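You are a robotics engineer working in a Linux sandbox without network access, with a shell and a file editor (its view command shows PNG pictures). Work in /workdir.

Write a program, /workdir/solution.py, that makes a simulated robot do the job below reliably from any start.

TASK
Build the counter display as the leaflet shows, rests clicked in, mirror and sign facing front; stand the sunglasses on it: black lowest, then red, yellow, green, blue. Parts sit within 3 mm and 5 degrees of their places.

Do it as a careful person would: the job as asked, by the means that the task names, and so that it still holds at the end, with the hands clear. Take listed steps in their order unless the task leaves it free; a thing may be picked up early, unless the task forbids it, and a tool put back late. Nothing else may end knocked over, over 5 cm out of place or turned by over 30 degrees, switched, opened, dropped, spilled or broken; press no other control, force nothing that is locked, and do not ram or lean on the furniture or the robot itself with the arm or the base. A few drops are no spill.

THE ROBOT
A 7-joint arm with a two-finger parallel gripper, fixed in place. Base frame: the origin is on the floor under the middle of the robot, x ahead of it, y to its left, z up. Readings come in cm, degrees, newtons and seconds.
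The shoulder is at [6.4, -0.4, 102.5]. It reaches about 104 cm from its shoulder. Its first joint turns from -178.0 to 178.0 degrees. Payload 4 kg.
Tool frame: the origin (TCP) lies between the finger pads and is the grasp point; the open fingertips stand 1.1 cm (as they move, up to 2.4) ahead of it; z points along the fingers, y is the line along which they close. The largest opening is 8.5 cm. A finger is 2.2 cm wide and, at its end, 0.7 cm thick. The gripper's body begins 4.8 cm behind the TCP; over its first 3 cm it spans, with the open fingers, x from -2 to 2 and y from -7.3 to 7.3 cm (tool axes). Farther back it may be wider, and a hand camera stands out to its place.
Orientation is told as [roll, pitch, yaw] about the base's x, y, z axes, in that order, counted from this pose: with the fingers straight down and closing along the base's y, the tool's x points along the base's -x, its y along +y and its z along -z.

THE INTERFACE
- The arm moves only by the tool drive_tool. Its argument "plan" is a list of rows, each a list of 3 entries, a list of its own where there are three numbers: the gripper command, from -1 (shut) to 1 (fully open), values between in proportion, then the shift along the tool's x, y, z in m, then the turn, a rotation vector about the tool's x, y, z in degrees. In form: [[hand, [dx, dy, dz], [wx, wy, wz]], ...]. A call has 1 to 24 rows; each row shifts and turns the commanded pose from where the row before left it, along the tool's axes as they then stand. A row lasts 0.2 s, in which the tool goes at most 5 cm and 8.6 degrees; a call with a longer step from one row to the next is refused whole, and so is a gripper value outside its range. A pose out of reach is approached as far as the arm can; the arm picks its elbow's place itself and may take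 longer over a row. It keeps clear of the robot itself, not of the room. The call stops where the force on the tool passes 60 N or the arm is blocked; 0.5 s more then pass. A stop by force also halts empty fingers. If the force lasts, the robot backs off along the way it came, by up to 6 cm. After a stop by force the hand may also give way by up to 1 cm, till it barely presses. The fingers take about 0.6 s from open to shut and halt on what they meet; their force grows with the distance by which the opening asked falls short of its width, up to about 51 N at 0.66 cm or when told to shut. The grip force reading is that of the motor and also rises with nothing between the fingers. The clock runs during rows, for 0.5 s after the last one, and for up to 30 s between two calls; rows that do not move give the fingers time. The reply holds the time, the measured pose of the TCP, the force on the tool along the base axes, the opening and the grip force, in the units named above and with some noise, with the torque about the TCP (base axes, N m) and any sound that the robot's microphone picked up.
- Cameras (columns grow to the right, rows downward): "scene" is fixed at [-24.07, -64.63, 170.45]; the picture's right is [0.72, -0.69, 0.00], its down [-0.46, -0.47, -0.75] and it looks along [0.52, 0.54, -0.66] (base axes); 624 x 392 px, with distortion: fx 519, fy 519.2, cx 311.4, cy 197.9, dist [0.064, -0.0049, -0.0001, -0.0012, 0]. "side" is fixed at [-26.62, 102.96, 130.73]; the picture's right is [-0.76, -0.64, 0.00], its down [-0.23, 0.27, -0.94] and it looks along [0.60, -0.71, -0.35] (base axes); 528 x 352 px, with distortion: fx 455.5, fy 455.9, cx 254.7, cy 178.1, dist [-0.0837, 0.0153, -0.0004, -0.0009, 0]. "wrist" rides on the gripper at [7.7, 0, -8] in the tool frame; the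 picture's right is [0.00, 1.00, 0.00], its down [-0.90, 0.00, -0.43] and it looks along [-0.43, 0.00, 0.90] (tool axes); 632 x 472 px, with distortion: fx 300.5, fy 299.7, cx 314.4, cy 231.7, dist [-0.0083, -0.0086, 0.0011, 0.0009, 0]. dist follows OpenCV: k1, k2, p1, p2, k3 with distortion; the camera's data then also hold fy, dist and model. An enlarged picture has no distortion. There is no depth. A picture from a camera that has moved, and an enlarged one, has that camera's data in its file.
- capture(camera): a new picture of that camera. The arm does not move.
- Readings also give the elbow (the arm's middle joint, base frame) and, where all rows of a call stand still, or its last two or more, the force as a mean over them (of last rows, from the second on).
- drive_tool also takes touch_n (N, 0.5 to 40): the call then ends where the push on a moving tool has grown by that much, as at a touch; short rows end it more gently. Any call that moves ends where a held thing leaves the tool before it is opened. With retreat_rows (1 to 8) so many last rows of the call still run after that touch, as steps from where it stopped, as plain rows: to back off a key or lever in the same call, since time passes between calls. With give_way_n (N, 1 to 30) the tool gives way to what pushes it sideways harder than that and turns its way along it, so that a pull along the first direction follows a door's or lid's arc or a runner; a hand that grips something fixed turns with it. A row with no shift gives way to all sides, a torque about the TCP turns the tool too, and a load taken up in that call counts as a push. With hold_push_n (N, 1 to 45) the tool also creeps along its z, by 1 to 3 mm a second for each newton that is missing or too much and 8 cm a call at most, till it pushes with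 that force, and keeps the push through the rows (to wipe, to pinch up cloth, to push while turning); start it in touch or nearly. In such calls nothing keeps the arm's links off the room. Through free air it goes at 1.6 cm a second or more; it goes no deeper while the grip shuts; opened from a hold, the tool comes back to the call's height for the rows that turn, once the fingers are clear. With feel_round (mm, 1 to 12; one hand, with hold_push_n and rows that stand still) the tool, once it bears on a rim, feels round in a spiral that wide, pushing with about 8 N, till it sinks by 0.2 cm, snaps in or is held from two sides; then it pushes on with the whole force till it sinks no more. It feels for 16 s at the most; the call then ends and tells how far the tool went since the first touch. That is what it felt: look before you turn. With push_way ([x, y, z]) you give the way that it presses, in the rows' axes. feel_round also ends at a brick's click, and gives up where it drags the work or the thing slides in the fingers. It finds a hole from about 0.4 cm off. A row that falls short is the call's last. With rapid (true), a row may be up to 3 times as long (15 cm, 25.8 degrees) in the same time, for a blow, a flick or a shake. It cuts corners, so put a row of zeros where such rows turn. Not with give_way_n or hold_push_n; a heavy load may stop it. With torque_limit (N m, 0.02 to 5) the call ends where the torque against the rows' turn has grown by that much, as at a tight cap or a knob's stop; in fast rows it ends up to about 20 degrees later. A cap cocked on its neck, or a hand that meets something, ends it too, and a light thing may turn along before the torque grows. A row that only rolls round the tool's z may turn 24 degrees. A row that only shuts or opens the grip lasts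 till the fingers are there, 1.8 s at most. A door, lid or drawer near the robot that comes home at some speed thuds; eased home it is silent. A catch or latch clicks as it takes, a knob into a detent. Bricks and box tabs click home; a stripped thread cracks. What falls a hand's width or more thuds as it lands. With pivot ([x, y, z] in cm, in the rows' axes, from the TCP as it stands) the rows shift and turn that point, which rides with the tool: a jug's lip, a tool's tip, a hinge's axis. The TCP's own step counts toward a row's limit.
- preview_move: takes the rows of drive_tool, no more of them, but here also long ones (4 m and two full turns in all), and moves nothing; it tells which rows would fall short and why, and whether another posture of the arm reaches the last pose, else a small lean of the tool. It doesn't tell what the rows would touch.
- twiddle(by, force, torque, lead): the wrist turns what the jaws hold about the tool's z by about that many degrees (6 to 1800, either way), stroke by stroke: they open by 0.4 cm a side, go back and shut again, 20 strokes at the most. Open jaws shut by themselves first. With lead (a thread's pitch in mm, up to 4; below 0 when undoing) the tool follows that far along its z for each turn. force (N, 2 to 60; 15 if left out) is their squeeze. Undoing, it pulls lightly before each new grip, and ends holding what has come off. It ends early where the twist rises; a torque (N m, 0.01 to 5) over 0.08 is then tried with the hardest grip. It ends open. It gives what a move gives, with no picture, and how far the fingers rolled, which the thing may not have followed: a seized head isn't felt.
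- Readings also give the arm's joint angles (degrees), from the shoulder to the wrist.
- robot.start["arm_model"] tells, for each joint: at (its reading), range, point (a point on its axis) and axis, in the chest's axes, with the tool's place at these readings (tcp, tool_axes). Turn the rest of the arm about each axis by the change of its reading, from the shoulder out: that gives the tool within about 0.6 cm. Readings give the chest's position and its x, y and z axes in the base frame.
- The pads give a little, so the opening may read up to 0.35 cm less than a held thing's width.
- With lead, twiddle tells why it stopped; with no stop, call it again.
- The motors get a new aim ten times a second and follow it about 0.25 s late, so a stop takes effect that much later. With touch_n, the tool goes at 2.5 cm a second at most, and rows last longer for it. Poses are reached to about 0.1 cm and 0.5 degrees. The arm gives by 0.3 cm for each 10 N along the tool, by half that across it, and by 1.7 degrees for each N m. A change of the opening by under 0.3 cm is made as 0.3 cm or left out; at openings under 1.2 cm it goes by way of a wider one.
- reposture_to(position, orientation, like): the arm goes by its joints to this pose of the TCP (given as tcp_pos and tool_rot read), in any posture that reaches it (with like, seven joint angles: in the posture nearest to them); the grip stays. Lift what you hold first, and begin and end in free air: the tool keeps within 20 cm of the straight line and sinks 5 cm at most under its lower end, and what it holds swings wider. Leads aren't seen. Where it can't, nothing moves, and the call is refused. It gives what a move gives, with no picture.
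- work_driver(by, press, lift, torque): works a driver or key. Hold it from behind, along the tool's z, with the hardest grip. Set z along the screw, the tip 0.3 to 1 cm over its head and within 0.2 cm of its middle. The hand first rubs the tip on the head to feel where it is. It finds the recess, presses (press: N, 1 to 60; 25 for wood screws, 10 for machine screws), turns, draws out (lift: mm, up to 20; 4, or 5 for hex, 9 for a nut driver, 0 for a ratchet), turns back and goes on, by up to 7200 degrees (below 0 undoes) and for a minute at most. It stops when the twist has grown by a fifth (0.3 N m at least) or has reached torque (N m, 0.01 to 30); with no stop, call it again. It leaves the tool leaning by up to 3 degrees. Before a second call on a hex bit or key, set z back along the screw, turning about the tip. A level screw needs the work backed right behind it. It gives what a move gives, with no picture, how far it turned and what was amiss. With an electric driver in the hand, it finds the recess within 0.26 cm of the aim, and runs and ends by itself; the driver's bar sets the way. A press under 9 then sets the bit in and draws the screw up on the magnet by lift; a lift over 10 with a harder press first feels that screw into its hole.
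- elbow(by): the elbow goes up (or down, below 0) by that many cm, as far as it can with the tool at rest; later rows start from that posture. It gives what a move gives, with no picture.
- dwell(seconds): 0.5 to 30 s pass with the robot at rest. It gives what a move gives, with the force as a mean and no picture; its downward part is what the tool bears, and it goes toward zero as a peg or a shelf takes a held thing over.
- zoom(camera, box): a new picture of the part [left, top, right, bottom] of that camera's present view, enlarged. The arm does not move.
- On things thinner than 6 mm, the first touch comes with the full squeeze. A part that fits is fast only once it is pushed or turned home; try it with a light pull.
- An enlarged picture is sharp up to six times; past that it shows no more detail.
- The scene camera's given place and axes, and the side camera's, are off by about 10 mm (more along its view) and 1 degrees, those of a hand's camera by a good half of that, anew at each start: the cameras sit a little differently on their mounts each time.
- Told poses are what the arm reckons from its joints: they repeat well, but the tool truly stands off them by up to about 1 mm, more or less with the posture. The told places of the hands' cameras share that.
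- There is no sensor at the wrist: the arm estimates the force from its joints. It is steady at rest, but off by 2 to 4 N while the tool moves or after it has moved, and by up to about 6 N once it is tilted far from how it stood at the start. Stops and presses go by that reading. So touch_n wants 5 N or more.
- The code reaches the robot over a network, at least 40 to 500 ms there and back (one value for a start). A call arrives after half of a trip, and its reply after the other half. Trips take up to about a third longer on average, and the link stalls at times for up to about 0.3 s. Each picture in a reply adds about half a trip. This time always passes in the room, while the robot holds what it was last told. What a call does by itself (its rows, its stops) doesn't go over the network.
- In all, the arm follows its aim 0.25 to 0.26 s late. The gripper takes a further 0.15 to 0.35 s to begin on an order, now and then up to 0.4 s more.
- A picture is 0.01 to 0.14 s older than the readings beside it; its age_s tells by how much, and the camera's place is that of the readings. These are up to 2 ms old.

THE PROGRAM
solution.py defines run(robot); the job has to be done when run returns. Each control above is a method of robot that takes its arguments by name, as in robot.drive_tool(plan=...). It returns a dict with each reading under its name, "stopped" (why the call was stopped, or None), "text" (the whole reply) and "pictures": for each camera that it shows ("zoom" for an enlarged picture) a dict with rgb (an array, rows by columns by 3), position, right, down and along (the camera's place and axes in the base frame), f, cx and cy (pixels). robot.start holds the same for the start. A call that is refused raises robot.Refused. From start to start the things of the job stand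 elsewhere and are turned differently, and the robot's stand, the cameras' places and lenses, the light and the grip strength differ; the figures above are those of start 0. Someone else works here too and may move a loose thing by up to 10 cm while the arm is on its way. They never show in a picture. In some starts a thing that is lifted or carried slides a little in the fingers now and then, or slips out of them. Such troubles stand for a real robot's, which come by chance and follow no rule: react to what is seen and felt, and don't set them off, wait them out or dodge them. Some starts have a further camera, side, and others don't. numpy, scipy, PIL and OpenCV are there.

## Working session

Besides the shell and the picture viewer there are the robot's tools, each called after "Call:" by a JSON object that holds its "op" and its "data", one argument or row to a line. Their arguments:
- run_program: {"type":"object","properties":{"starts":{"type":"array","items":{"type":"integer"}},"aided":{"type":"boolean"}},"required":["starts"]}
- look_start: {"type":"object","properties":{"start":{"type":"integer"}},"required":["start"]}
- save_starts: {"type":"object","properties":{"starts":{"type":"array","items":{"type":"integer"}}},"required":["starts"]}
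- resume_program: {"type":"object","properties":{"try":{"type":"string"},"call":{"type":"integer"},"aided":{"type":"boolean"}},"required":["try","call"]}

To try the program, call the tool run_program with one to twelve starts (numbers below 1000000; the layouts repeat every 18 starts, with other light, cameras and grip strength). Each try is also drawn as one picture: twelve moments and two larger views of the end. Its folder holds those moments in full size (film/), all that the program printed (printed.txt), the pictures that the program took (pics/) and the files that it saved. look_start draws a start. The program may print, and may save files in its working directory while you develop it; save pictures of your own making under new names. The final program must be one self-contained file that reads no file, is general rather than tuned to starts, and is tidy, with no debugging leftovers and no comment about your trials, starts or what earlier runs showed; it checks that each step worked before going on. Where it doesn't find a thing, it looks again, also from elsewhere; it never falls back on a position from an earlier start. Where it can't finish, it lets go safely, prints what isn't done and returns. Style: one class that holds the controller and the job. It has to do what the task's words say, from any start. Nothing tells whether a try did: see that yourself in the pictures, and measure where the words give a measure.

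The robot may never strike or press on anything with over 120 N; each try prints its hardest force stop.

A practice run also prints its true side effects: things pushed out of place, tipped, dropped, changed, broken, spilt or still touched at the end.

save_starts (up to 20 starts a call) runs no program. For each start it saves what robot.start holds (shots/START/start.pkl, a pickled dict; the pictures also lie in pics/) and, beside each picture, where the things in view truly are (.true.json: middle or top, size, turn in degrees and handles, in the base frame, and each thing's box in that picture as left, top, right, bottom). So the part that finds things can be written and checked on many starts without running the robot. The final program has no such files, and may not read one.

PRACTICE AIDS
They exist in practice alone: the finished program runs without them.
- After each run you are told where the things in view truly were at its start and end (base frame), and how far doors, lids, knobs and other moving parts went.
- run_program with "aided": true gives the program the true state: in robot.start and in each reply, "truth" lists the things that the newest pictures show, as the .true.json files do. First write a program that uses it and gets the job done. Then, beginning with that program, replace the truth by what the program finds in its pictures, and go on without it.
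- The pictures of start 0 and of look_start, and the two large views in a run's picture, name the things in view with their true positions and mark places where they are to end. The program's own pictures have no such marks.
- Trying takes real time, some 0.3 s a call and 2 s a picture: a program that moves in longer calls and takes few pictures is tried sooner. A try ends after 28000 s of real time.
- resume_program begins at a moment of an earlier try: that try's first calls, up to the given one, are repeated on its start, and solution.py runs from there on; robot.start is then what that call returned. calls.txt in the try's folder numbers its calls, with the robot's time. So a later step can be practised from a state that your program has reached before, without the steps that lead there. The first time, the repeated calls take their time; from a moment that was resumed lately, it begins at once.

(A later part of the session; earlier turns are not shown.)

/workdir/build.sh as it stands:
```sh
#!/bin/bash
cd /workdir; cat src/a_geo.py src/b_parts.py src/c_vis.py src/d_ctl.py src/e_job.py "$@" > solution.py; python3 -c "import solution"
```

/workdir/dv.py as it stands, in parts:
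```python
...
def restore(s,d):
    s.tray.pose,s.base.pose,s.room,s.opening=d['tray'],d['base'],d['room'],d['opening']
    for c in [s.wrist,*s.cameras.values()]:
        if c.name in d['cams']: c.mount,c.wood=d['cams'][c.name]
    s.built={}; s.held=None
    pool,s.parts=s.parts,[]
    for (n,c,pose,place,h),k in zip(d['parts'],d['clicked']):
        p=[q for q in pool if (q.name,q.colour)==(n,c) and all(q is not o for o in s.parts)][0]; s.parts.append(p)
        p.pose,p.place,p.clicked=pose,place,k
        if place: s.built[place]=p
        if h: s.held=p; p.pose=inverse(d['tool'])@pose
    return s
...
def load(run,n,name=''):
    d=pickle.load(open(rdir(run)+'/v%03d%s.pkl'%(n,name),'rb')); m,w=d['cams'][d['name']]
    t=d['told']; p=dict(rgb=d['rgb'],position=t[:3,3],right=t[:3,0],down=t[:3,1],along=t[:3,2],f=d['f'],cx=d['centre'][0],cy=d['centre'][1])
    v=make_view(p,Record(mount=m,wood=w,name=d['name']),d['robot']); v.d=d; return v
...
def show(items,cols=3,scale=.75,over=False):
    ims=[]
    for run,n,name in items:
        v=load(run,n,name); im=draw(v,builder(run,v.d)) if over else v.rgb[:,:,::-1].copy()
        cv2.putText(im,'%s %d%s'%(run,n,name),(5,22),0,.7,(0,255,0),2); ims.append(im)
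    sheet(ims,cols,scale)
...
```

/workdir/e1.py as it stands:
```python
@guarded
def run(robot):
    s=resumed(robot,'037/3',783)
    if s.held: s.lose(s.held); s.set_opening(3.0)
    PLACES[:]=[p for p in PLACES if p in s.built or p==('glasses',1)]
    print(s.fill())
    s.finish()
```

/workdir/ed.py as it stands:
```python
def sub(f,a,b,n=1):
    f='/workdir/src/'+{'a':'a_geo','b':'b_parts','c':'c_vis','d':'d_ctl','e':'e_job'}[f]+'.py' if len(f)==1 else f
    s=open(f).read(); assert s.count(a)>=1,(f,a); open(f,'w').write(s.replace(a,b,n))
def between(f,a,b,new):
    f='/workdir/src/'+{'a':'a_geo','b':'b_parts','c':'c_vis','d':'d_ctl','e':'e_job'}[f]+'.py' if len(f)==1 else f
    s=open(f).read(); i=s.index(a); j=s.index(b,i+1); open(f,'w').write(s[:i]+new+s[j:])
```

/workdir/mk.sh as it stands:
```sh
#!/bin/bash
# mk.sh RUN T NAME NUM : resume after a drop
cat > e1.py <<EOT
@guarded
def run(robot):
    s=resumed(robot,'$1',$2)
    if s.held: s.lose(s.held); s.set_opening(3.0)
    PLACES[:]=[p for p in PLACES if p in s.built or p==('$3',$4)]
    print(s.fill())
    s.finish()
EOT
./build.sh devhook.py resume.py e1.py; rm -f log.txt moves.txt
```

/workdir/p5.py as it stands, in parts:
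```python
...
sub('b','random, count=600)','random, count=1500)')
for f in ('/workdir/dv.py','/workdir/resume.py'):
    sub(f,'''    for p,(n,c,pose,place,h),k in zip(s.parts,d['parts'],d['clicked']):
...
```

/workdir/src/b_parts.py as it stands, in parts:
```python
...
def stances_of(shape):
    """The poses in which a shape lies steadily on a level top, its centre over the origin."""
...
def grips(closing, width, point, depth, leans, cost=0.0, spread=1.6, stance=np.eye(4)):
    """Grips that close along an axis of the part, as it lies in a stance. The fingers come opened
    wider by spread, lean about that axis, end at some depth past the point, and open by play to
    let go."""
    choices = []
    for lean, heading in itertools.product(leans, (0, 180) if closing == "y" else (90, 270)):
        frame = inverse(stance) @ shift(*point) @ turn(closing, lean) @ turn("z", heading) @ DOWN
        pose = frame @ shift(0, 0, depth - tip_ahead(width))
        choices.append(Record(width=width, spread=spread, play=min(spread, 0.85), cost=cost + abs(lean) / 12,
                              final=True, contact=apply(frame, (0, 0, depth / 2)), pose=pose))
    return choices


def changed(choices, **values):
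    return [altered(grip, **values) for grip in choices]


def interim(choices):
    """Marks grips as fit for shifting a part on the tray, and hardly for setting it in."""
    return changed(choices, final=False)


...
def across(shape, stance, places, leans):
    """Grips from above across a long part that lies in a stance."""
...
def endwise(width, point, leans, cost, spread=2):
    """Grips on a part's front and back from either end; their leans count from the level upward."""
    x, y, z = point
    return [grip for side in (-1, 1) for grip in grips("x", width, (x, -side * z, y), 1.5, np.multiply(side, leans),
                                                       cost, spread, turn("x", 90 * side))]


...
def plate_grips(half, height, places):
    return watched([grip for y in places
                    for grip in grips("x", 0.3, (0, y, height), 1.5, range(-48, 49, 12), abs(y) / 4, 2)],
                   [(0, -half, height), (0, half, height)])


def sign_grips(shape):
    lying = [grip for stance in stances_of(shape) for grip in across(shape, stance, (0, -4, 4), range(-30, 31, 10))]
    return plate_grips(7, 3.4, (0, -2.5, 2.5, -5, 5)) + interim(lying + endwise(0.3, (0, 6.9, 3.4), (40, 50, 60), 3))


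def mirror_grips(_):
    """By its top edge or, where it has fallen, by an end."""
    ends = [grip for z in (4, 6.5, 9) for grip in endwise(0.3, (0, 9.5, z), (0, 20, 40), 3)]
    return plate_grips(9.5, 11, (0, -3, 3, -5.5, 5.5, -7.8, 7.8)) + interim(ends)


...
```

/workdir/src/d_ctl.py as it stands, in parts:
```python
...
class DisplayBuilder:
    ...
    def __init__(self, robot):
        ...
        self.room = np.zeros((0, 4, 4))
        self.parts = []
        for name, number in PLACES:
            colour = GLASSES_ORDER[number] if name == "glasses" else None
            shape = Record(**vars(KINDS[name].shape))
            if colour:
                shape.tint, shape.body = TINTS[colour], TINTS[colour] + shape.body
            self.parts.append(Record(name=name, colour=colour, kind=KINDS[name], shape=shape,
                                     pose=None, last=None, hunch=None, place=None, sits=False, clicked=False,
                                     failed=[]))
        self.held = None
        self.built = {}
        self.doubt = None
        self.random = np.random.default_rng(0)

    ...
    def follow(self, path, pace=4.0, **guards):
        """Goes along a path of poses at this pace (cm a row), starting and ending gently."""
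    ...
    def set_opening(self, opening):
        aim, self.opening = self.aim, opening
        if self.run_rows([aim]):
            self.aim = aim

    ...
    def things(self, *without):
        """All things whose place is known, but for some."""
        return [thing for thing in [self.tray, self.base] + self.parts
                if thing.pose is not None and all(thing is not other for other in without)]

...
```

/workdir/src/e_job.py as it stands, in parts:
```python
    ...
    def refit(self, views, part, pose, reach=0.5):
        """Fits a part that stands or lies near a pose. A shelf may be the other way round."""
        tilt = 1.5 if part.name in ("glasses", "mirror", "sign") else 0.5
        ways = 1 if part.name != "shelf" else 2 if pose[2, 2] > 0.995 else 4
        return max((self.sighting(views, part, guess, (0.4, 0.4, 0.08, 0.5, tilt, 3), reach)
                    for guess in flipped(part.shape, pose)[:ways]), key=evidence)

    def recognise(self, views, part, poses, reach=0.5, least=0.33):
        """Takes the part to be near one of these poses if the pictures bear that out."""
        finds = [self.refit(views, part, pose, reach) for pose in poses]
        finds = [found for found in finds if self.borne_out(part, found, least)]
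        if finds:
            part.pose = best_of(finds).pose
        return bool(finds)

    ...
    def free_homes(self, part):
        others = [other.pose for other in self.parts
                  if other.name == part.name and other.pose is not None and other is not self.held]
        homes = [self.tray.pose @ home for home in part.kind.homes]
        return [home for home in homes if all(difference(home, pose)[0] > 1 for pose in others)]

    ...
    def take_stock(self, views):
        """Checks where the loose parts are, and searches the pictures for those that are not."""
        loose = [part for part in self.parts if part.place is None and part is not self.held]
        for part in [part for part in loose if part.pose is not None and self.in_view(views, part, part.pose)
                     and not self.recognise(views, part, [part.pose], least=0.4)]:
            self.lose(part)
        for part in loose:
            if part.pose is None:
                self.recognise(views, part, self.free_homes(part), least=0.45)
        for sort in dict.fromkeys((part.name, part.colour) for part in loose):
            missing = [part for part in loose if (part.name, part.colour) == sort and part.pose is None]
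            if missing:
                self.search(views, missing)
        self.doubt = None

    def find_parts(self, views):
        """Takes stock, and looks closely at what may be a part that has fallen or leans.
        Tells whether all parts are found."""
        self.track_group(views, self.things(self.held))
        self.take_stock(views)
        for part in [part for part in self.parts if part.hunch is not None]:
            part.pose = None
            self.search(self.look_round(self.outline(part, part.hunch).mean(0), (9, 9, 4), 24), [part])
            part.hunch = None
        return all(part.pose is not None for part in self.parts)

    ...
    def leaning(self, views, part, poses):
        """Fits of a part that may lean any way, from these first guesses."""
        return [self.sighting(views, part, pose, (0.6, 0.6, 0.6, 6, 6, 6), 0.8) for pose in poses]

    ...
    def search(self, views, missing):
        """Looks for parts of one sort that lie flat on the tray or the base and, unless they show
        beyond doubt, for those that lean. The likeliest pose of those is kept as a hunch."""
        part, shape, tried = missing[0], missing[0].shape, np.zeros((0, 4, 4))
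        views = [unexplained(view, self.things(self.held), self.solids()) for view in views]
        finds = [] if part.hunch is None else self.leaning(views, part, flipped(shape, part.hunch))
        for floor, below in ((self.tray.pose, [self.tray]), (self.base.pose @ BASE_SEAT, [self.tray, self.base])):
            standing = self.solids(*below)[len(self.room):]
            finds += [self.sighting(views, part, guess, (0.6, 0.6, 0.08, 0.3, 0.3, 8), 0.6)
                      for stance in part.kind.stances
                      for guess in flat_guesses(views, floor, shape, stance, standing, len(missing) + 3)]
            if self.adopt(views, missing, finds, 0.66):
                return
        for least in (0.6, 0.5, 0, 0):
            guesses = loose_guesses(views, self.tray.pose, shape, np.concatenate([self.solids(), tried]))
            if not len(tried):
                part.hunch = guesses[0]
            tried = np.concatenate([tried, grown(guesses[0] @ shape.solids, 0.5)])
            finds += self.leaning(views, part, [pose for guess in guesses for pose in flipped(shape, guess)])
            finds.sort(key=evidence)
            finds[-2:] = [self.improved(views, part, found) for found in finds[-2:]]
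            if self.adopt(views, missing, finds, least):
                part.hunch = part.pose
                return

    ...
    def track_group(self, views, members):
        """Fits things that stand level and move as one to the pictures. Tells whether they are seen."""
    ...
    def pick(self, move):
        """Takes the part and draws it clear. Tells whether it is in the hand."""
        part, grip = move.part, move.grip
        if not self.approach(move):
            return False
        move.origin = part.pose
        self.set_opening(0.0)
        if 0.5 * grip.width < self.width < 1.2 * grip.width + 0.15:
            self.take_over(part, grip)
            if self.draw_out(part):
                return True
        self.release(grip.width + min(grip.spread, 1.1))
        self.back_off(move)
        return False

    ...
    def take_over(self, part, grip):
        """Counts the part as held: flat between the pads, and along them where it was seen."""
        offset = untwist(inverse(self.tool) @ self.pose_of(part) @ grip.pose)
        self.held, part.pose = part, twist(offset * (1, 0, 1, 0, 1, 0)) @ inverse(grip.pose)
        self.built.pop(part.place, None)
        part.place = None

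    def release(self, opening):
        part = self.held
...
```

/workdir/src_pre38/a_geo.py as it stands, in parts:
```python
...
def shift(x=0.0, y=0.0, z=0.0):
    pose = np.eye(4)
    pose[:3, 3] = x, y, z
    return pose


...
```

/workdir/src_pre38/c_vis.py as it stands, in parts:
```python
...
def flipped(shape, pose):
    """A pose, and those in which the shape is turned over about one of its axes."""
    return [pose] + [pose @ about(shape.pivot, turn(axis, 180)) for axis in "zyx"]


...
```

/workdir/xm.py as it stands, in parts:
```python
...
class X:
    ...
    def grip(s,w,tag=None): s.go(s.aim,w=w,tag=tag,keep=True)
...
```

Call:
{"op": "resume_program", "data": {
  "try": "037_start3",
  "call": 460,
  "aided": true
}}

```text
start 3: the program ran to its end; ended at 932 s after 75 calls; force stops 0; side effects: none; picture: runs/038_start3/film.png
truly, at the start (base frame, cm): stepped side middle [60.1, 31.2, 84.3], turned -90.0 degrees; stepped side middle [60.1, 3.8, 84.3], turned -90.0 degrees; display shelf middle [44.8, 45.5, 75.6], turned -90.0 degrees; black display sunglasses middle [63.1, -7.7, 77.3], turned -90.0 degrees; display shelf middle [50.8, 45.5, 75.6], turned -90.0 degrees; red display sunglasses middle [45.1, -7.7, 77.3], turned -90.0 degrees; display shelf middle [56.8, 45.5, 75.6], turned -90.0 degrees; yellow display sunglasses middle [69.1, -7.7, 77.3], turned -90.0 degrees; display shelf middle [62.8, 45.5, 75.6], turned -90.0 degrees; green display sunglasses middle [51.1, -7.7, 77.3], turned -90.0 degrees; display shelf middle [68.8, 45.5, 75.6], turned -90.0 degrees; blue display sunglasses middle [57.1, -7.7, 77.3], turned -90.0 degrees; display mirror middle [74.8, -11.0, 80.5], turned -90.0 degrees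; name sign middle [74.8, 45.5, 76.7], turned -90.0 degrees; nose rest middle [45.3, -20.5, 77.6], turned -90.0 degrees; nose rest middle [51.3, -20.5, 77.6], turned -90.0 degrees
truly, at the end (base frame, cm): stepped side middle [61.2, 25.7, 84.7], turned -90.0 degrees; stepped side middle [61.3, 9.3, 84.7], turned -90.0 degrees; display shelf middle [55.5, 17.5, 81.6], turned -90.0 degrees; black display sunglasses middle [50.2, 17.4, 81.4], turned -91.0 degrees; display shelf middle [50.7, 17.5, 78.8], turned -90.0 degrees; red display sunglasses middle [55.0, 17.7, 84.2], turned -89.0 degrees; display shelf middle [60.3, 17.5, 84.4], turned -90.0 degrees; yellow display sunglasses middle [67.5, -7.7, 75.9], turned -87.0 degrees; display shelf middle [65.1, 17.6, 87.2], turned -90.0 degrees; green display sunglasses middle [51.2, -7.7, 77.3], turned -90.0 degrees; display shelf middle [69.9, 17.5, 90.0], turned -90.0 degrees; blue display sunglasses middle [57.2, -7.7, 77.3], turned -90.0 degrees; display mirror middle [83.3, -10.8, 74.1], turned -95.0 degrees; name sign middle [72.1, 45.2, 75.6], turned -89.0 degrees; nose rest middle [47.5, -15.4, 75.9], turned -39.0 degrees; nose rest middle [50.6, 17.5, 80.8], turned -90.0 degrees
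True
notes  real 191
```

```bash
cd /workdir && cut -c1-200 runs/038_start3/log.txt
```

```text
   v1 t788 c464 q [  6  19  21  98 -32  68 -64] w 3.0
   v2 t791 c466 q [  83    8   36  128   44   38 -170] w 3.0
   v3 t794 c468 q [  51   36   21   76    9   78 -125] w 3.0
   TRAY True 0.70 5661 [0.04 0.01 0.02 | 0.0 0.0 0.0]
  search glasses red  v3 17s [-13.18 -15.28 1.08 | 30.4 72.1 0.7] TRUE[-0.1   0.01  0.13] y-119 t76 hunch[-13.18 -15.28 1.08 | 30.4 72.1 0.7]
STOCK True 3 v3
  stock glasses red [-13.18 -15.28 1.08 | 30.4 72.1 0.7] TRUE[-0.1   0.01  0.13] y-119 t76
   v4 t813 c470 q [ -8  23  13 106 -33  59 -52] w 3.0
   v5 t816 c472 q [  69   12   55  139   10    9 -115] w 3.0
   v6 t819 c474 q [  58   36   43  101   -1   54 -109] w 3.0
  search glasses red close v6 21s [-13.23 -15.37 1.25 | 31.2 74.2 1.4] TRUE[-0.06  0.1   0.04] y-119 t76 hunch[-13.23 -15.37 1.25 | 31.2 74.2 1.4]
   v7 t841 c476 q [ 16  26  32  63 -37  94 -80] w 3.0
   v8 t843 c478 q [  73   10   37   92   16   62 -131] w 3.0
   v9 t846 c480 q [  51   42   34   38   -2  104 -114] w 3.0
   disp True 0.71 1848 [-0.03 0.06 -0.08 | 0.0 0.0 0.1]
   seated True 0.72/0.68 609 [0.02 0.02 -0.02 | -0.1 -0.8 -0.1] TRUE[-0.01  0.01 -0.  ] y-90 t0
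   seated True 0.57/0.19 468 [0.13 -0.00 -0.02 | 0.8 0.7 -0.9] TRUE[-0.3  -0.01  0.04] y-91 t3
MOVE t846 c480 glasses 1 from [-13.23 -15.37 1.25 | 31.2 74.2 1.4] grip 4.7999393187687325 [0.55 3.6  2.27] dir [ 0.98  0.   -0.21] cam [-0. -1. -0.] tilts 0 0 cost 34.0 stage [-14.51 21.98 0.20 | 0.0
   v10 t851 c482 q [ 18  32  26 111 -32  40 -90] w 6.4
   seen glasses True 0.54/0.48 443 [0.04 -0.02 0.01 | 0.1 -0.2 0.1] TRUE[-0.07  0.13  0.07] y-119 t76
   v11 t856 c486 q [ 15  38  21 112 -38  32 -85] w 6.4
   seen glasses True 0.54/0.50 393 [0.03 -0.07 -0.00 | -0.2 -0.4 0.4] TRUE[-0.04  0.18  0.1 ] y-119 t76
   picked True w 4.8 F [-1.2  0.6 -0.3]
   v12 t868 c491 q [ 44  44  -6  88   6  48 -12] w 4.8
   far scene 0.72 120 [-0.05 -0.05  0.01]
   far side 0.77 534 [-0.07 -0.03 -0.  ]
   held True 0.60/0.52 0.61/0.50 797  [0.00 0.05 -0.14 | 0.9 -0.2 -0.2] TRUE[-0.12 -0.03  0.14] y39 t77
   v13 t870 c495 q [ 44  45  -6  89   6  46 -12] w 4.8
   far scene 0.78 65 [-0.05 -0.05  0.01]
   far side 0.75 432 [-0.06 -0.02  0.  ]
   held True 0.57/0.50 0.59/0.51 582  [-0.00 -0.02 0.00 | -0.1 0.2 -0.2] TRUE[-0.13  0.    0.14] y40 t77
   lowered left 0.11 F [ 0.2 -1.8  1.1] lat [0.1  0.09]
   v14 t884 c504 q [ 26  14  -7 108 -20  44 -20] w 5.64
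   v15 t886 c506 q [ 97  23  25 108  30  46 -96] w 5.64
   v16 t889 c508 q [ 70  53  15  40   8 101 -57] w 5.64
   TRAY True 0.72 2645 [-0.04 -0.08 0.09 | 0.0 0.0 -0.1]
STOCK True 3 v16
MOVE t889 c508 glasses 1 from [-14.49 22.05 0.28 | -2.7 78.2 127.0] grip 0.4 [-0.23  3.    4.52] dir [ 0.  0. -1.] cam [-0. -1.  0.] tilts 0 3 cost 20.6 
   v17 t892 c510 q [ 90  79  26  42  33 105 -57] w 2.04
   seen glasses True 0.58/0.44 499 [0.09 0.02 -0.02 | 1.6 -1.1 0.6] TRUE[-0.1   0.05  0.14] y40 t76
   picked True w 0.43 F [-3.3  1.1  0.7]
   v18 t913 c519 q [ 46  37  38  85 -24  64 -98] w 0.43
   disp True 0.70 2085 [0.07 0.01 -0.06 | 0.0 0.0 -0.0]
   far scene 0.65 2407 [-0.09 -0.12 -0.06]
   far side 0.67 1866 [-0.07 -0.1  -0.06]
   held True 0.65/0.32 0.64/0.32 497  [0.22 -0.14 0.09 | -1.2 -2.4 -1.3] TRUE[-0.25  0.15 -0.  ] y-91 t6
   v19 t916 c523 q [ 44  38  37  85 -25  64 -95] w 0.43
   disp True 0.69 2007 [-0.03 0.01 0.01 | 0.0 0.0 0.0]
   far scene 0.65 2307 [-0.06 -0.11 -0.03]
   far side 0.68 1881 [-0.03 -0.09 -0.09]
   held True 0.64/0.33 0.65/0.31 530  [-0.04 -0.06 0.05 | -0.7 -0.2 -0.0] TRUE[-0.22  0.19 -0.04] y-90 t3
   lowered left 0.07 F [0.6 0.7 6.5] lat [0.08 0.04]
   v20 t927 c532 q [ 43  36  36  82 -24  68 -95] w 1.27
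   disp True 0.71 2276 [0.01 -0.00 -0.01 | 0.0 0.0 -0.0]
   far scene 0.63 2455 [-0.09 -0.1   0.01]
   far side 0.68 2022 [-0.06 -0.09 -0.06]
   seated True 0.63/0.32 669 [0.04 0.09 0.08 | -0.7 2.3 0.1] TRUE[-0.25  0.12 -0.02] y-89 t5
```

```bash
cd /workdir && cat > calls.py <<'EOF'
import pickle,glob,sys
for r in sys.argv[1:]:
    print(r,[(f.split('s_')[-1][:-4],d['call'],[p[0] for p in d['parts'] if p[4]][0]) for f in sorted(glob.glob('runs/%s/s_*.pkl'%r.replace('/','_start')),key=lambda f:int(f.split('s_')[-1][:-4])) for d in [pickle.load(open(f,'rb'))] if any(p[4] for p in d['parts'])])
EOF
python calls.py 037/0 037/3 037/12; ./mk.sh 037/3 612 sign 0
```

```text
037/0 [('92', 31, 'side'), ('262', 129, 'shelf'), ('579', 331, 'shelf'), ('714', 429, 'rest'), ('868', 531, 'rest'), ('943', 579, 'sign'), ('1027', 615, 'mirror'), ('1149', 674, 'glasses'), ('1206', 714, 'glasses')]
037/3 [('119', 55, 'side'), ('166', 82, 'shelf'), ('315', 192, 'shelf'), ('376', 232, 'rest'), ('602', 376, 'sign'), ('666', 406, 'mirror'), ('783', 460, 'glasses'), ('1141', 636, 'glasses')]
037/12 [('139', 54, 'side'), ('369', 168, 'shelf'), ('510', 256, 'shelf'), ('582', 298, 'rest'), ('858', 437, 'sign'), ('943', 477, 'mirror'), ('1034', 530, 'glasses'), ('1113', 569, 'glasses')]
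```

```bash
cd /workdir && ./mk.sh 037/3 602 sign 0
```

```text
(no output)
```

Call:
{"op": "resume_program", "data": {
  "try": "037_start3",
  "call": 376,
  "aided": true
}}

```text
start 3: the program ran to its end; ended at 802 s after 77 calls; force stops 0; side effects: none; picture: runs/039_start3/film.png
truly, at the start (base frame, cm): stepped side middle [60.1, 31.2, 84.3], turned -90.0 degrees; stepped side middle [60.1, 3.8, 84.3], turned -90.0 degrees; display shelf middle [44.8, 45.5, 75.6], turned -90.0 degrees; black display sunglasses middle [63.1, -7.7, 77.3], turned -90.0 degrees; display shelf middle [50.8, 45.5, 75.6], turned -90.0 degrees; red display sunglasses middle [45.1, -7.7, 77.3], turned -90.0 degrees; display shelf middle [56.8, 45.5, 75.6], turned -90.0 degrees; yellow display sunglasses middle [69.1, -7.7, 77.3], turned -90.0 degrees; display shelf middle [62.8, 45.5, 75.6], turned -90.0 degrees; green display sunglasses middle [51.1, -7.7, 77.3], turned -90.0 degrees; display shelf middle [68.8, 45.5, 75.6], turned -90.0 degrees; blue display sunglasses middle [57.1, -7.7, 77.3], turned -90.0 degrees; display mirror middle [74.8, -11.0, 80.5], turned -90.0 degrees; name sign middle [74.8, 45.5, 76.7], turned -90.0 degrees; nose rest middle [45.3, -20.5, 77.6], turned -90.0 degrees; nose rest middle [51.3, -20.5, 77.6], turned -90.0 degrees
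truly, at the end (base frame, cm): stepped side middle [61.2, 25.7, 84.7], turned -90.0 degrees; stepped side middle [61.3, 9.3, 84.7], turned -90.0 degrees; display shelf middle [55.5, 17.5, 81.6], turned -90.0 degrees; black display sunglasses middle [63.2, -7.7, 77.3], turned -90.0 degrees; display shelf middle [50.7, 17.5, 78.8], turned -90.0 degrees; red display sunglasses middle [45.2, -7.7, 77.3], turned -90.0 degrees; display shelf middle [60.3, 17.5, 84.4], turned -90.0 degrees; yellow display sunglasses middle [69.2, -7.7, 77.3], turned -90.0 degrees; display shelf middle [65.1, 17.6, 87.2], turned -90.0 degrees; green display sunglasses middle [51.2, -7.7, 77.3], turned -89.0 degrees; display shelf middle [69.9, 17.5, 90.0], turned -90.0 degrees; blue display sunglasses middle [57.2, -7.7, 77.3], turned -90.0 degrees; display mirror middle [74.8, -11.0, 80.5], turned -90.0 degrees; name sign middle [71.1, 45.4, 75.0], turned -91.0 degrees; nose rest middle [47.5, -15.4, 75.9], turned -39.0 degrees; nose rest middle [50.6, 17.5, 80.8], turned -90.0 degrees
False
notes nopick sign t656 | nomove sign 0 t675 | nomove sign 0 t720 | nomove sign 0 t759 real 176
```

```bash
cd /workdir && cut -c1-220 runs/039_start3/log.txt | grep -v "far "
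```

```text
   v1 t607 c380 q [ 14  62 -24  24   3  82  66] w 3.0
   v2 t610 c382 q [46 42 -1 68 30 51 29] w 3.0
   v3 t612 c384 q [62 60  7 42 40 75 30] w 3.0
   TRAY True 0.75 1315 [0.01 0.00 0.06 | 0.0 0.0 -0.1]
  stock not sign False 0.45/0.09 234 [-0.24 0.03 0.00 | -0.0 -0.3 0.0] 
  search sign   v3 10s [13.40 27.77 1.21 | 179.9 -74.0 -178.4] TRUE[-0.06  0.07 -0.04] y-89 t106 hunch[13.40 27.77 1.21 | 179.9 -74.0 -178.4]
STOCK True 3 v3
  stock sign  [13.40 27.77 1.21 | 179.9 -74.0 -178.4] TRUE[-0.06  0.07 -0.04] y-89 t106
   v4 t625 c386 q [ 17  56 -22  52   9  58  58] w 3.0
   v5 t627 c388 q [46 47  4 73 30 40 26] w 3.0
   v6 t629 c390 q [57 63  8 43 35 71 33] w 3.0
  search sign  close v6 5s [13.38 27.74 1.15 | -178.5 -76.5 179.8] TRUE[-0.02  0.09 -0.05] y-89 t106 hunch[13.40 27.77 1.21 | 179.9 -74.0 -178.4]
MOVE t629 c390 sign 0 from [13.38 27.74 1.15 | -178.5 -76.5 179.8] grip 3.4 [-0.09 -4.    1.7 ] dir [-1.  0. -0.] cam [-0. -1.  0.] tilts 0 0 cost 58.4 stage [-15.62 22.40 0.15 | -70.0 -90.0 0.0]
   v7 t645 c393 q [  40   69   21   29  -12   72 -120] w 4.99
   seen sign True 0.83/0.62 240 [-0.02 -0.01 -0.01 | -0.0 -0.7 0.1] TRUE[-0.04  0.1  -0.02] y-89 t106
   v8 t650 c397 q [  40   74   21   29  -12   67 -121] w 4.99
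   seen sign True 0.87/0.84 149 [-0.03 0.00 -0.03 | 0.0 -0.3 -0.1] TRUE[-0.08  0.1   0.01] y-89 t106
   picked False w 4.51 F [-1.2 -0.1 -0.2]
   v9 t660 c403 q [  29   52   10   38  -24   72 -112] w 4.51
   v10 t662 c405 q [  64   51   31   53   -1   58 -138] w 4.51
   v11 t675 c409 q [ 42  37 -14  99  90  32 136] w 4.51
   TRAY True 0.48 911 [-0.03 0.02 0.02 | 0.0 0.0 0.0]
  stock not sign False 0.16/0.08 340 [-0.05 0.09 0.08 | -1.3 0.2 0.3] TRUE[-1.04  0.28 -0.6 ] y-91 t90
  stock not sign False 0.38/0.13 209 [-0.24 0.04 -0.01 | 0.0 -0.2 -0.1] 
  search sign   v11 2s [12.52 27.83 0.17 | -91.2 -89.9 90.0] TRUE[-0.08  0.1  -0.09] y-91 t90 
STOCK True 3 v11
  stock sign  [12.52 27.83 0.17 | -91.2 -89.9 90.0] TRUE[-0.08  0.1  -0.09] y-91 t90
NO MOVE ('sign', 0)
   v12 t698 c413 q [ 12  40  32  56 -10  92 -76] w 4.51
   v13 t701 c415 q [  55   38   34   56   -3   89 -116] w 4.51
   v14 t706 c417 q [-47   8 -14 112 -20  46  44] w 4.51
   v15 t710 c419 q [ 48  35 -24  76  40  67 -82] w 4.51
   v16 t716 c422 q [ 28  53 -20  30   9  96  51] w 4.51
   v17 t720 c424 q [-20  20 -26  84  -6  67  86] w 4.51
   TRAY True 0.71 11309 [0.04 -0.01 -0.07 | 0.0 0.0 0.1]
STOCK True 6 v17
NO MOVE ('sign', 0)
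   v18 t737 c427 q [  8  39  22  57  -4  90 -80] w 4.51
   v19 t740 c429 q [  50   37   22   55    5   90 -120] w 4.51
   v20 t745 c431 q [-52   9 -21 112 -18  45  42] w 4.51
   v21 t750 c433 q [ 46  36 -28  76  43  68 -84] w 4.51
   v22 t756 c436 q [ 28  53 -21  29  10  96  51] w 4.51
   v23 t759 c438 q [-20  20 -26  84  -6  66  87] w 4.51
   TRAY True 0.70 11388 [-0.00 0.00 0.01 | 0.0 0.0 -0.0]
STOCK True 6 v23
NO MOVE ('sign', 0)
   v24 t776 c441 q [  8  39  22  57  -5  91 -80] w 4.51
   v25 t779 c443 q [  50   37   22   55    4   89 -120] w 4.51
   v26 t784 c445 q [-51   9 -20 111 -18  46  42] w 4.51
   v27 t788 c447 q [ 47  36 -27  75  42  68 -83] w 4.51
   v28 t795 c450 q [ 29  52 -16  30   5  96  52] w 4.51
   v29 t798 c452 q [-16  19 -20  84  -8  67  89] w 4.51
   TRAY True 0.72 11242 [0.01 0.00 -0.01 | 0.0 0.0 0.0]
STOCK True 6 v29
```

```bash
cd /workdir && sed -n '/^39[0-9] \|^40[0-2] /p' runs/039_start3/moves.txt | cut -c1-170; export OMP_NUM_THREADS=1; python -c "
from dv import *
show([('039/3',n,'') for n in (7,8,9)],3,.7,True)"
```

```text
391 drive_ 24 t642.8 [69.35, 41.72, 83.9] [-13.7, 9.4, 114.6] F [-2.2, 0.6, 1.9] w 4.99 
392 drive_ 6 t644.6 [70.32, 41.12, 83.12] [-13.4, 0.6, 91.4] F [-2.1, 0.8, 1.1] w 4.99 
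394 drive_ 8 touch_n t647.8 [71.71, 41.14, 77.75] [-14.2, 0.3, 90.8] F [-1.4, 0.1, 0.4] w 4.99 
395 drive_ 2 t648.8 [71.71, 41.16, 77.88] [-14.2, 0.3, 91.3] F [-1.6, 0.3, -0.3] w 4.99 
396 drive_ 2 t649.8 [71.67, 41.02, 77.79] [-14.3, 0.2, 90.8] F [-1.7, 0.4, 0.9] w 4.99 
398 drive_ 2 t651.7 [71.67, 41.02, 77.75] [-14.2, 0.3, 90.8] F [-1.1, -0.5, 1.7] w 0.0 
399 drive_ 2 t653.3 [71.61, 41.09, 77.89] [-13.9, 0.4, 90.8] F [-1.5, -0.2, 3.3] w 4.51 
400 drive_ 8 touch_n t656.2 [70.43, 41.11, 82.63] [-13.9, 0.4, 90.8] F [-1.2, -0.1, -0.2] w 4.51 
401 drive_ 4 t657.6 [70.44, 41.08, 87.69] [-14.1, 0.3, 90.8] F [-1.8, 0.8, 0.0] w 4.51 
402 drive_ 7 t659.7 [69.55, 39.9, 99.82] [-10.1, -22.0, 90.5] F [-0.6, -0.4, -0.1] w 4.51 
```

View /workdir/v/a.png

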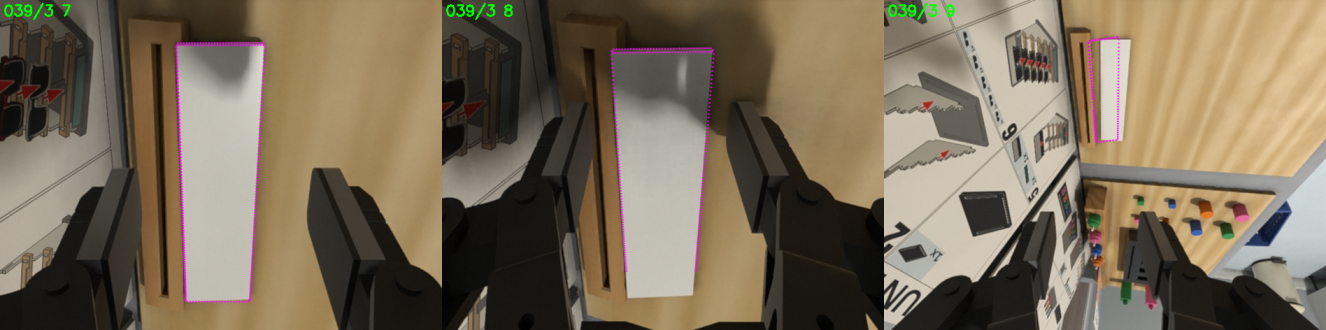

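```bash
cd /workdir && ./mk.sh 037/12 858 sign 0
```

```text
(no output)
```

Call:
{"op": "resume_program", "data": {
  "try": "037_start12",
  "call": 437,
  "aided": true
}}

```text
start 12: the program ran to its end; ended at 1406 s after 237 calls; force stops 1, the hardest at 60 N; side effects: none; picture: runs/040_start12/film.png
truly, at the start (base frame, cm): stepped side middle [50.1, 16.2, 84.3], turned -90.0 degrees; stepped side middle [50.1, -11.2, 84.3], turned -90.0 degrees; display shelf middle [34.8, 30.5, 75.6], turned -90.0 degrees; black display sunglasses middle [53.1, -22.7, 77.3], turned -90.0 degrees; display shelf middle [40.8, 30.5, 75.6], turned -90.0 degrees; red display sunglasses middle [35.1, -22.7, 77.3], turned -90.0 degrees; display shelf middle [46.8, 30.5, 75.6], turned -90.0 degrees; yellow display sunglasses middle [59.1, -22.7, 77.3], turned -90.0 degrees; display shelf middle [52.8, 30.5, 75.6], turned -90.0 degrees; green display sunglasses middle [41.1, -22.7, 77.3], turned -90.0 degrees; display shelf middle [58.8, 30.5, 75.6], turned -90.0 degrees; blue display sunglasses middle [47.1, -22.7, 77.3], turned -90.0 degrees; display mirror middle [64.8, -26.0, 80.5], turned -90.0 degrees; name sign middle [64.8, 30.5, 76.7], turned -90.0 degrees; nose rest middle [35.3, -35.5, 77.6], turned -90.0 degrees; nose rest middle [41.3, -35.5, 77.6], turned -90.0 degrees
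truly, at the end (base frame, cm): stepped side middle [51.3, 11.2, 84.7], turned -92.0 degrees; stepped side middle [50.9, -5.1, 84.7], turned -92.0 degrees; display shelf middle [40.5, 3.3, 78.8], turned -91.0 degrees; black display sunglasses middle [53.2, -22.7, 77.3], turned -90.0 degrees; display shelf middle [50.1, 3.1, 84.4], turned -91.0 degrees; red display sunglasses middle [35.2, -22.7, 77.3], turned -90.0 degrees; display shelf middle [45.2, 3.2, 81.6], turned -91.0 degrees; yellow display sunglasses middle [59.2, -22.7, 77.3], turned -90.0 degrees; display shelf middle [54.9, 2.9, 87.2], turned -91.0 degrees; green display sunglasses middle [41.2, -22.7, 77.3], turned -90.0 degrees; display shelf middle [59.7, 2.8, 90.0], turned -91.0 degrees; blue display sunglasses middle [47.2, -22.7, 77.3], turned -90.0 degrees; display mirror middle [64.8, -26.0, 80.5], turned -90.0 degrees; name sign middle [37.0, 3.4, 77.1], turned -92.0 degrees; nose rest middle [40.4, -8.3, 76.7], turned -57.0 degrees; nose rest middle [40.4, 3.3, 80.8], turned -91.0 degrees
True
notes unseated shelf 4 False t904 | nopick sign t927 | unseated shelf 4 False t949 | nopick sign t960 | nopick sign t1026 | nopick sign t1108 | nopick sign t1167 | nopick sign t1201 | nopick sign t1240 | nopick sign t1280 real 580
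```

```bash
cd /workdir && cut -c1-220 runs/040_start12/log.txt | grep -v "far \|^   v" | head -50
```

```text
   TRAY True 0.74 4101 [-0.03 -0.03 0.04 | 0.0 0.0 -0.1]
  stock not sign False 0.39/0.32 79 [0.04 -0.01 -0.01 | -0.0 0.1 0.3] 
  search sign   v3 3s [-5.31 17.44 1.03 | -75.2 -83.0 83.2] TRUE[-0.03 -0.06 -0.09] y-82 t89 
STOCK True 3 v3
  stock sign  [-5.31 17.44 1.03 | -75.2 -83.0 83.2] TRUE[-0.03 -0.06 -0.09] y-82 t89
   disp True 0.79 1347 [0.01 0.07 -0.03 | 0.0 0.0 0.2]
   seated False 0.79/0.75 626 [-0.05 0.03 0.11 | 0.3 6.5 0.2] TRUE[-0.03 -0.14 -0.19] y-91 t0
   disp True 0.73 1413 [0.01 -0.03 -0.03 | 0.0 0.0 -0.1]
   seated True 0.77/0.74 569 [0.03 -0.01 -0.04 | 0.0 0.4 0.1] TRUE[ 0.01 -0.11 -0.04] y-91 t0
MOVE t904 c458 sign 0 from [-5.31 17.44 1.03 | -75.2 -83.0 83.2] grip 3.4 [-0.09  0.    1.7 ] dir [-1.  0. -0.] cam [-0. -1.  0.] tilts 0 0 cost 57.9 stage [-15.62 22.40 0.15 | -70.0 -90.0 0.0]
   seen sign True 0.86/0.83 238 [0.03 -0.00 0.03 | -0.0 -0.6 0.2] TRUE[ 0.   -0.06 -0.1 ] y-82 t89
   seen sign True 0.86/0.80 180 [-0.01 0.01 -0.02 | -0.0 -0.1 0.1] TRUE[-0.02 -0.06 -0.08] y-82 t89
   picked False w 4.49 F [ 1.3  1.4 -0.5]
   TRAY True 0.68 3478 [-0.00 0.00 0.04 | 0.0 0.0 -0.0]
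  stock not sign False 0.18/0.09 342 [0.01 0.12 -0.44 | -1.0 -0.0 0.0] TRUE[ 0.88  0.13 -0.13] y-83 t89
STOCK True 3 v12
  stock sign  [14.61 27.95 0.11 | -0.0 0.0 0.0] TRUE[-20.75 -10.56  -0.86] y-83 t89
   disp True 0.79 1343 [-0.02 0.02 0.01 | 0.0 0.0 0.0]
   seated False 0.79/0.75 624 [0.01 0.01 0.05 | 0.2 6.2 0.0] TRUE[-0.03 -0.14 -0.16] y-91 t0
   disp True 0.74 1415 [0.02 -0.02 -0.01 | 0.0 0.0 -0.0]
   seated True 0.77/0.73 566 [0.03 -0.02 -0.04 | 0.0 0.5 0.1] TRUE[ 0.02 -0.12 -0.08] y-91 t0
MOVE t949 c482 sign 0 from [14.61 27.95 0.11 | -0.0 0.0 0.0] grip 0.3 [0.   5.   2.65] dir [ 0.  0. -1.] cam [0. 1. 0.] tilts 9 0 cost 13.3 
   seen sign False 0.09/0.04 134 [-0.15 0.00 -0.00 | -0.0 -0.1 0.1] TRUE[-20.75 -10.56  -0.86] y-83 t89
   picked False w 2.28 F [ 0.5  1.5 -0.7]
   TRAY True 0.69 1770 [0.05 0.03 -0.03 | 0.0 0.0 0.1]
  stock not sign False 0.33/0.12 209 [-0.32 0.02 0.00 | -0.0 -0.3 -0.0] TRUE[-20.76 -10.61  -0.83] y-83 t89
  stock not sign False 0.33/0.13 209 [-0.20 0.01 0.01 | -0.0 -0.3 0.0] 
  search sign   v20 11s [-4.46 17.70 1.07 | -92.7 -83.1 100.1] TRUE[-0.   -0.14 -0.08] y-83 t89 hunch[-4.46 17.70 1.07 | -92.7 -83.1 100.1]
STOCK True 3 v20
  stock sign  [-4.46 17.70 1.07 | -92.7 -83.1 100.1] TRUE[-0.   -0.14 -0.08] y-83 t89
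  search sign  close v23 5s [-4.49 17.66 1.08 | -92.2 -83.0 99.6] TRUE[ 0.03 -0.11 -0.09] y-83 t89 hunch[-4.46 17.70 1.07 | -92.7 -83.1 100.1]
MOVE t993 c498 sign 0 from [-4.49 17.66 1.08 | -92.2 -83.0 99.6] grip 3.4 [-0.09 -4.    1.7 ] dir [-1.  0. -0.] cam [-0. -1.  0.] tilts 0 0 cost 57.9 stage [-15.62 22.40 0.15 | -70.0 -90.0 0.0]
   seen sign True 0.85/0.64 199 [0.02 -0.01 -0.01 | 0.0 -0.1 0.0] TRUE[ 0.02 -0.11 -0.11] y-83 t89
   seen sign True 0.88/0.88 87 [-0.02 -0.04 0.01 | -0.0 0.0 -0.0] TRUE[ 0.02 -0.07 -0.09] y-83 t89
   picked False w 4.51 F [-1.6  0.4 -0.2]
   TRAY True 0.69 3523 [-0.04 -0.05 0.01 | 0.0 0.0 -0.1]
  stock not sign False 0.21/0.15 339 [0.03 0.20 -0.54 | -0.4 -0.0 -0.0] TRUE[ 1.04  0.27 -0.1 ] y-77 t89
  stock not sign False 0.42/0.25 161 [0.04 0.17 0.00 | 0.0 0.0 -2.2] 
  search sign   v28 10s [-3.41 18.19 1.02 | -90.3 -83.4 103.2] TRUE[-0.06 -0.14 -0.04] y-77 t89 hunch[-3.41 18.19 1.02 | -90.3 -83.4 103.2]
STOCK True 3 v28
  stock sign  [-3.41 18.19 1.02 | -90.3 -83.4 103.2] TRUE[-0.06 -0.14 -0.04] y-77 t89
  search sign  close v31 4s [-3.40 18.18 0.97 | -81.9 -83.3 94.8] TRUE[-0.07 -0.13 -0.03] y-77 t89 hunch[-3.41 18.19 1.02 | -90.3 -83.4 103.2]
   disp True 0.79 1351 [-0.01 0.03 0.04 | 0.0 0.0 0.0]
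   seated True 0.77/0.74 614 [0.07 -0.00 -0.06 | -0.1 -0.7 -0.1] TRUE[ 0.02 -0.15 -0.11] y-91 t0
MOVE t1092 c532 sign 0 from [-3.40 18.18 0.97 | -81.9 -83.3 94.8] grip 3.4 [-0.09  0.    1.7 ] dir [-1.  0. -0.] cam [-0. -1.  0.] tilts 0 0 cost 57.9 stage [-15.62 22.40 0.15 | -70.0 -90.0 0.0]
   seen sign True 0.87/0.87 238 [0.03 -0.01 -0.01 | -0.0 -0.3 0.0] TRUE[-0.07 -0.13 -0.05] y-77 t89
   seen sign False 0.01/0.00 178 [0.00 0.01 -0.03 | 0.0 -0.0 -0.0] TRUE[ 9.83  2.57 -0.25] y-88 t90
   picked False w 4.99 F [-0.7  1.1 -0.2]
   TRAY True 0.68 3524 [0.02 0.01 -0.02 | 0.0 0.0 -0.0]
  stock not sign False 0.01/0.00 341 [0.00 0.01 -0.04 | 0.1 -0.0 -0.0] TRUE[ 9.81  2.55 -0.23] y-88 t90
```

```bash
cd /workdir; cut -c1-200 runs/040_start12/log.txt | grep -v "far \|^   v\|TRAY\|stock not\|STOCK\|  stock" | tail -n +36 | head -70; grep -n "w 0.0 \|stopp\|force" runs/040_start12/moves.txt | cut -c1-150 | head -20
```

```text
   seen sign True 0.89/0.89 169 [-0.02 -0.02 0.01 | 0.0 -0.1 0.0] TRUE[ 0.03 -0.1  -0.07] y-88 t90
   picked False w 4.49 F [-1.2  1.   0.5]
  search sign   v47 5s [7.64 20.85 0.95 | -116.6 -84.4 121.0] TRUE[ 0.01 -0.11 -0.04] y-86 t90 
MOVE t1178 c569 sign 0 from [7.64 20.85 0.95 | -116.6 -84.4 121.0] grip 3.4 [-0.09 -4.    1.7 ] dir [-1.  0. -0.] cam [ 0.  1. -0.] tilts 0 0 cost 57.9 stage [-15.62 22.40 0.15 | -70.0 -90.0 0.0]
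   seen sign True 0.86/0.85 316 [0.02 -0.02 0.01 | -0.0 0.3 -0.0] TRUE[ 0.03 -0.1  -0.07] y-86 t90
   seen sign True 0.88/0.86 167 [-0.03 -0.01 0.03 | 0.0 0.3 0.0] TRUE[ 0.05 -0.08 -0.05] y-86 t90
   ! t1195.8 [56.44, 19.61, 78.61] [-1.5, 3.4, 5.0] w 0.55 ['stopped in row 1: the force on the tool passed its limit at 60 N (the readi']
   picked False w 4.56 F [-0.4  1.7  0.2]
MOVE t1212 c583 sign 0 from [8.28 20.91 0.91 | -108.4 -84.7 111.7] grip 3.4 [-0.09  0.    1.7 ] dir [-1.  0. -0.] cam [-0. -1.  0.] tilts 0 0 cost 57.9 stage [-15.62 22.40 0.15 | -70.0 -90.0 0.0]
   seen sign True 0.88/0.87 239 [-0.02 -0.05 0.02 | -0.0 0.5 0.1] TRUE[-0.01 -0.08 -0.04] y-87 t90
   seen sign True 0.89/0.88 179 [-0.02 0.00 -0.02 | -0.0 0.2 0.0] TRUE[-0.03 -0.09 -0.03] y-87 t90
   picked False w 4.49 F [0.5 1.9 0.5]
  search sign   v57 4s [9.94 21.15 0.89 | -113.3 -84.2 116.5] TRUE[-0.06 -0.15 -0.04] y-87 t90 
MOVE t1251 c601 sign 0 from [9.94 21.15 0.89 | -113.3 -84.2 116.5] grip 3.4 [-0.09 -4.    1.7 ] dir [-1.  0. -0.] cam [ 0.  1. -0.] tilts 0 0 cost 57.9 stage [-15.62 22.40 0.15 | -70.0 -90.0 0.0]
   seen sign True 0.86/0.83 314 [0.01 -0.00 0.01 | 0.0 0.2 -0.1] TRUE[-0.06 -0.15 -0.06] y-87 t90
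   seen sign True 0.89/0.87 169 [-0.03 0.01 0.02 | 0.0 0.3 -0.0] TRUE[-0.04 -0.16 -0.03] y-87 t90
   picked False w 4.51 F [ 0.3 -0.1  0.1]
  search sign   v62 4s [10.94 21.39 0.75 | -78.1 -85.4 84.8] TRUE[ 0.02 -0.1   0.03] y-83 t89 
MOVE t1290 c616 sign 0 from [10.94 21.39 0.75 | -78.1 -85.4 84.8] grip 3.4 [-0.09 -4.    1.7 ] dir [-1.  0. -0.] cam [ 0.  1. -0.] tilts 0 0 cost 57.9 stage [-15.62 22.40 0.15 | -70.0 -90.0 0.0]
   seen sign True 0.87/0.87 247 [0.02 -0.03 0.04 | -0.0 0.4 0.0] TRUE[ 0.05 -0.07 -0.  ] y-83 t89
   seen sign True 0.89/0.88 168 [0.00 -0.04 -0.01 | 0.0 -0.2 0.1] TRUE[ 0.04 -0.04 -0.01] y-83 t89
   picked True w 3.41 F [-0.5  0.8  0.1]
   held True 0.76/0.54 0.78/0.62 193  [-0.03 0.03 0.09 | 0.4 -0.1 0.5] TRUE[ 0.03 -0.05  0.04] y-160 t92
   held True 0.77/0.65 0.78/0.66 212  [0.03 0.01 0.03 | -0.0 -0.4 0.0] TRUE[-0.04 -0.04 -0.04] y-160 t91
   lowered left 0.04 F [-1.9  0.3  5. ] lat [0.01 0.02]
MOVE t1344 c646 sign 0 from [-15.57 22.42 0.16 | -64.2 -89.8 -6.2] grip 0.3 [ 0.   -6.53  2.75] dir [ 0.    0.5  -0.87] cam [-0. -1. -1.] tilts 0 0 cost 44.5 
   seen sign True 0.80/0.72 193 [0.00 0.09 -0.05 | 0.3 -0.1 -0.3] TRUE[-0.11 -0.06 -0.08] y-160 t90
   picked True w 0.31 F [ 3.  -0.7 -2.1]
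   disp True 0.68 578 [-0.01 -0.08 0.01 | 0.0 0.0 0.1]
   held True 0.80/0.75 0.82/0.80 216  [0.02 -0.18 -0.31 | -2.4 -0.1 0.0] TRUE[ 0.01 -0.03 -0.03] y-91 t3
   disp True 0.66 453 [0.01 0.01 0.01 | 0.0 0.0 0.1]
   held True 0.84/0.78 0.85/0.82 232  [-0.02 -0.01 -0.04 | -0.4 0.0 -0.0] TRUE[ 0.   -0.01 -0.06] y-92 t1
   lowered left -0.07 F [-1.   1.2  5.4] lat [0.04 0.01]
   disp True 0.68 546 [-0.01 0.02 -0.02 | 0.0 0.0 0.3]
   seated True 0.78/0.75 267 [0.06 0.07 -0.02 | 0.1 -0.6 -0.3] TRUE[ 0.07 -0.06 -0.05] y-92 t0
16:464 drive_ 2 t921.7 [43.4, 20.19, 78.44] [0.8, 6.7, 98.2] F [-1.2, 2.1, 6.9] w 0.0 
41:507 drive_ 2 t1020.2 [44.67, 16.47, 78.87] [-0.3, 6.9, 97.5] F [-1.4, 0.1, 4.9] w 0.0 
75:560 drive_ 2 t1161.9 [55.32, 19.39, 78.58] [-0.6, -5.4, -88.0] F [-0.1, 2.3, 3.7] w 0.0 
84:574 drive_ 2 t1195.8 [56.44, 19.61, 78.61] [2.4, -4.8, -85.9] F [-1.5, 3.4, 5.0] w 0.55 stopped in row 1: the force on the tool passed its
97:592 drive_ 2 t1234.8 [56.8, 23.65, 78.18] [-1.2, 5.2, 93.2] F [-1.1, 1.7, 4.7] w 0.0 
107:607 drive_ 2 t1274.1 [58.61, 19.95, 78.55] [2.3, -5.2, -87.0] F [-1.4, 1.3, 4.6] w 0.0 
```

```bash
cd /workdir && export OMP_NUM_THREADS=1 && cat > p6.py <<'EOF'
from ed import *
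sub('b','''final=True, contact=''','''final=True, sink=0, contact=''')
between('b','def sign_grips','def mirror_grips','''def sign_grips(shape):
    """By its top edge or, where it has fallen, by an end or by its thin edges. For those the
    fingertips sink till they touch the ground."""
    lying = [grip for stance in stances_of(shape) for grip in across(shape, stance, (0, -4, 4), range(-30, 31, 10))]
    ends = endwise(0.3, (0, 6.9, 3.4), (40, 50, 60), 3)
    return plate_grips(7, 3.4, (0, -2.5, 2.5, -5, 5)) + interim(changed(lying, sink=0.35) + ends)


''')
sub('e','''        move.origin = part.pose
        self.set_opening(0.0)
''','''        move.origin = part.pose
        if grip.sink:
            self.follow([self.aim @ shift(0, 0, grip.sink)], pace=0.3, touch_n=6)
        self.set_opening(0.0)
''')
sub('e','''            if part.pose is None:
                self.recognise(views, part, self.free_homes(part), least=0.45)
''','''            if part.pose is None and part.last is None:
                self.recognise(views, part, self.free_homes(part), least=0.45)
''')
sub('e','''        """Looks for parts of one sort that lie flat on the tray or the base and, unless they show
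        beyond doubt, for those that lean. The likeliest pose of those is kept as a hunch."""''','''        """Looks for parts of one sort that stand in a holder or lie flat on the tray or the base and,
        unless they show beyond doubt, for those that lean. Their likeliest pose is kept as a hunch."""''')
sub('e','''        finds = [] if part.hunch is None else self.leaning(views, part, flipped(shape, part.hunch))
''','''        finds = [self.refit(views, part, home) for home in self.free_homes(part)]
        if part.hunch is not None:
            finds += self.leaning(views, part, flipped(shape, part.hunch))
''')
EOF
python p6.py; sed -n '/def take_stock/,/def find_parts/p' src/e_job.py; ./mk.sh 037/0 1206 glasses 2
```

```text
    def take_stock(self, views):
        """Checks where the loose parts are, and searches the pictures for those that are not."""
        loose = [part for part in self.parts if part.place is None and part is not self.held]
        for part in [part for part in loose if part.pose is not None and self.in_view(views, part, part.pose)
                     and not self.recognise(views, part, [part.pose], least=0.4)]:
            self.lose(part)
        for part in loose:
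            if part.pose is None and part.last is None:
                self.recognise(views, part, self.free_homes(part), least=0.45)
        for sort in dict.fromkeys((part.name, part.colour) for part in loose):
            missing = [part for part in loose if (part.name, part.colour) == sort and part.pose is None]
            if missing:
                self.search(views, missing)
        self.doubt = None

    def find_parts(self, views):
```

```bash
cd /workdir && export OMP_NUM_THREADS=1 && cat > p7.py <<'EOF'
from ed import *
sub('e','part.pose is None and part.last is None:','part.pose is None and not part.handled:')
sub('e','''        part.place = None

    def release''','''        part.place, part.handled = None, True

    def release''')
sub('d','''pose=None, last=None, hunch=None, place=None, sits=False, clicked=False,
                                     failed=[]))''','''pose=None, last=None, hunch=None, place=None, handled=False, sits=False,
                                     clicked=False, failed=[]))''')
sub('e','''        self.track_group(views, self.things(self.held))
        self.take_stock(views)
''','''        for part in self.parts:
            part.hunch = None
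        self.track_group(views, self.things(self.held))
        self.take_stock(views)
''')
sub('e','''(9, 9, 4), 24), [part])
            part.hunch = None
''','''(9, 9, 4), 24), [part])
''')
sub('/workdir/resume.py','if h: s.held=p;','if h: s.held=p; p.handled=True;')
sub('/workdir/dv.py','        if h: s.held=p;','        p.handled=pose is None\n        if h: s.held=p;')
EOF
python p7.py; ./mk.sh 037/0 1206 glasses 2
```

```text
(no output)
```

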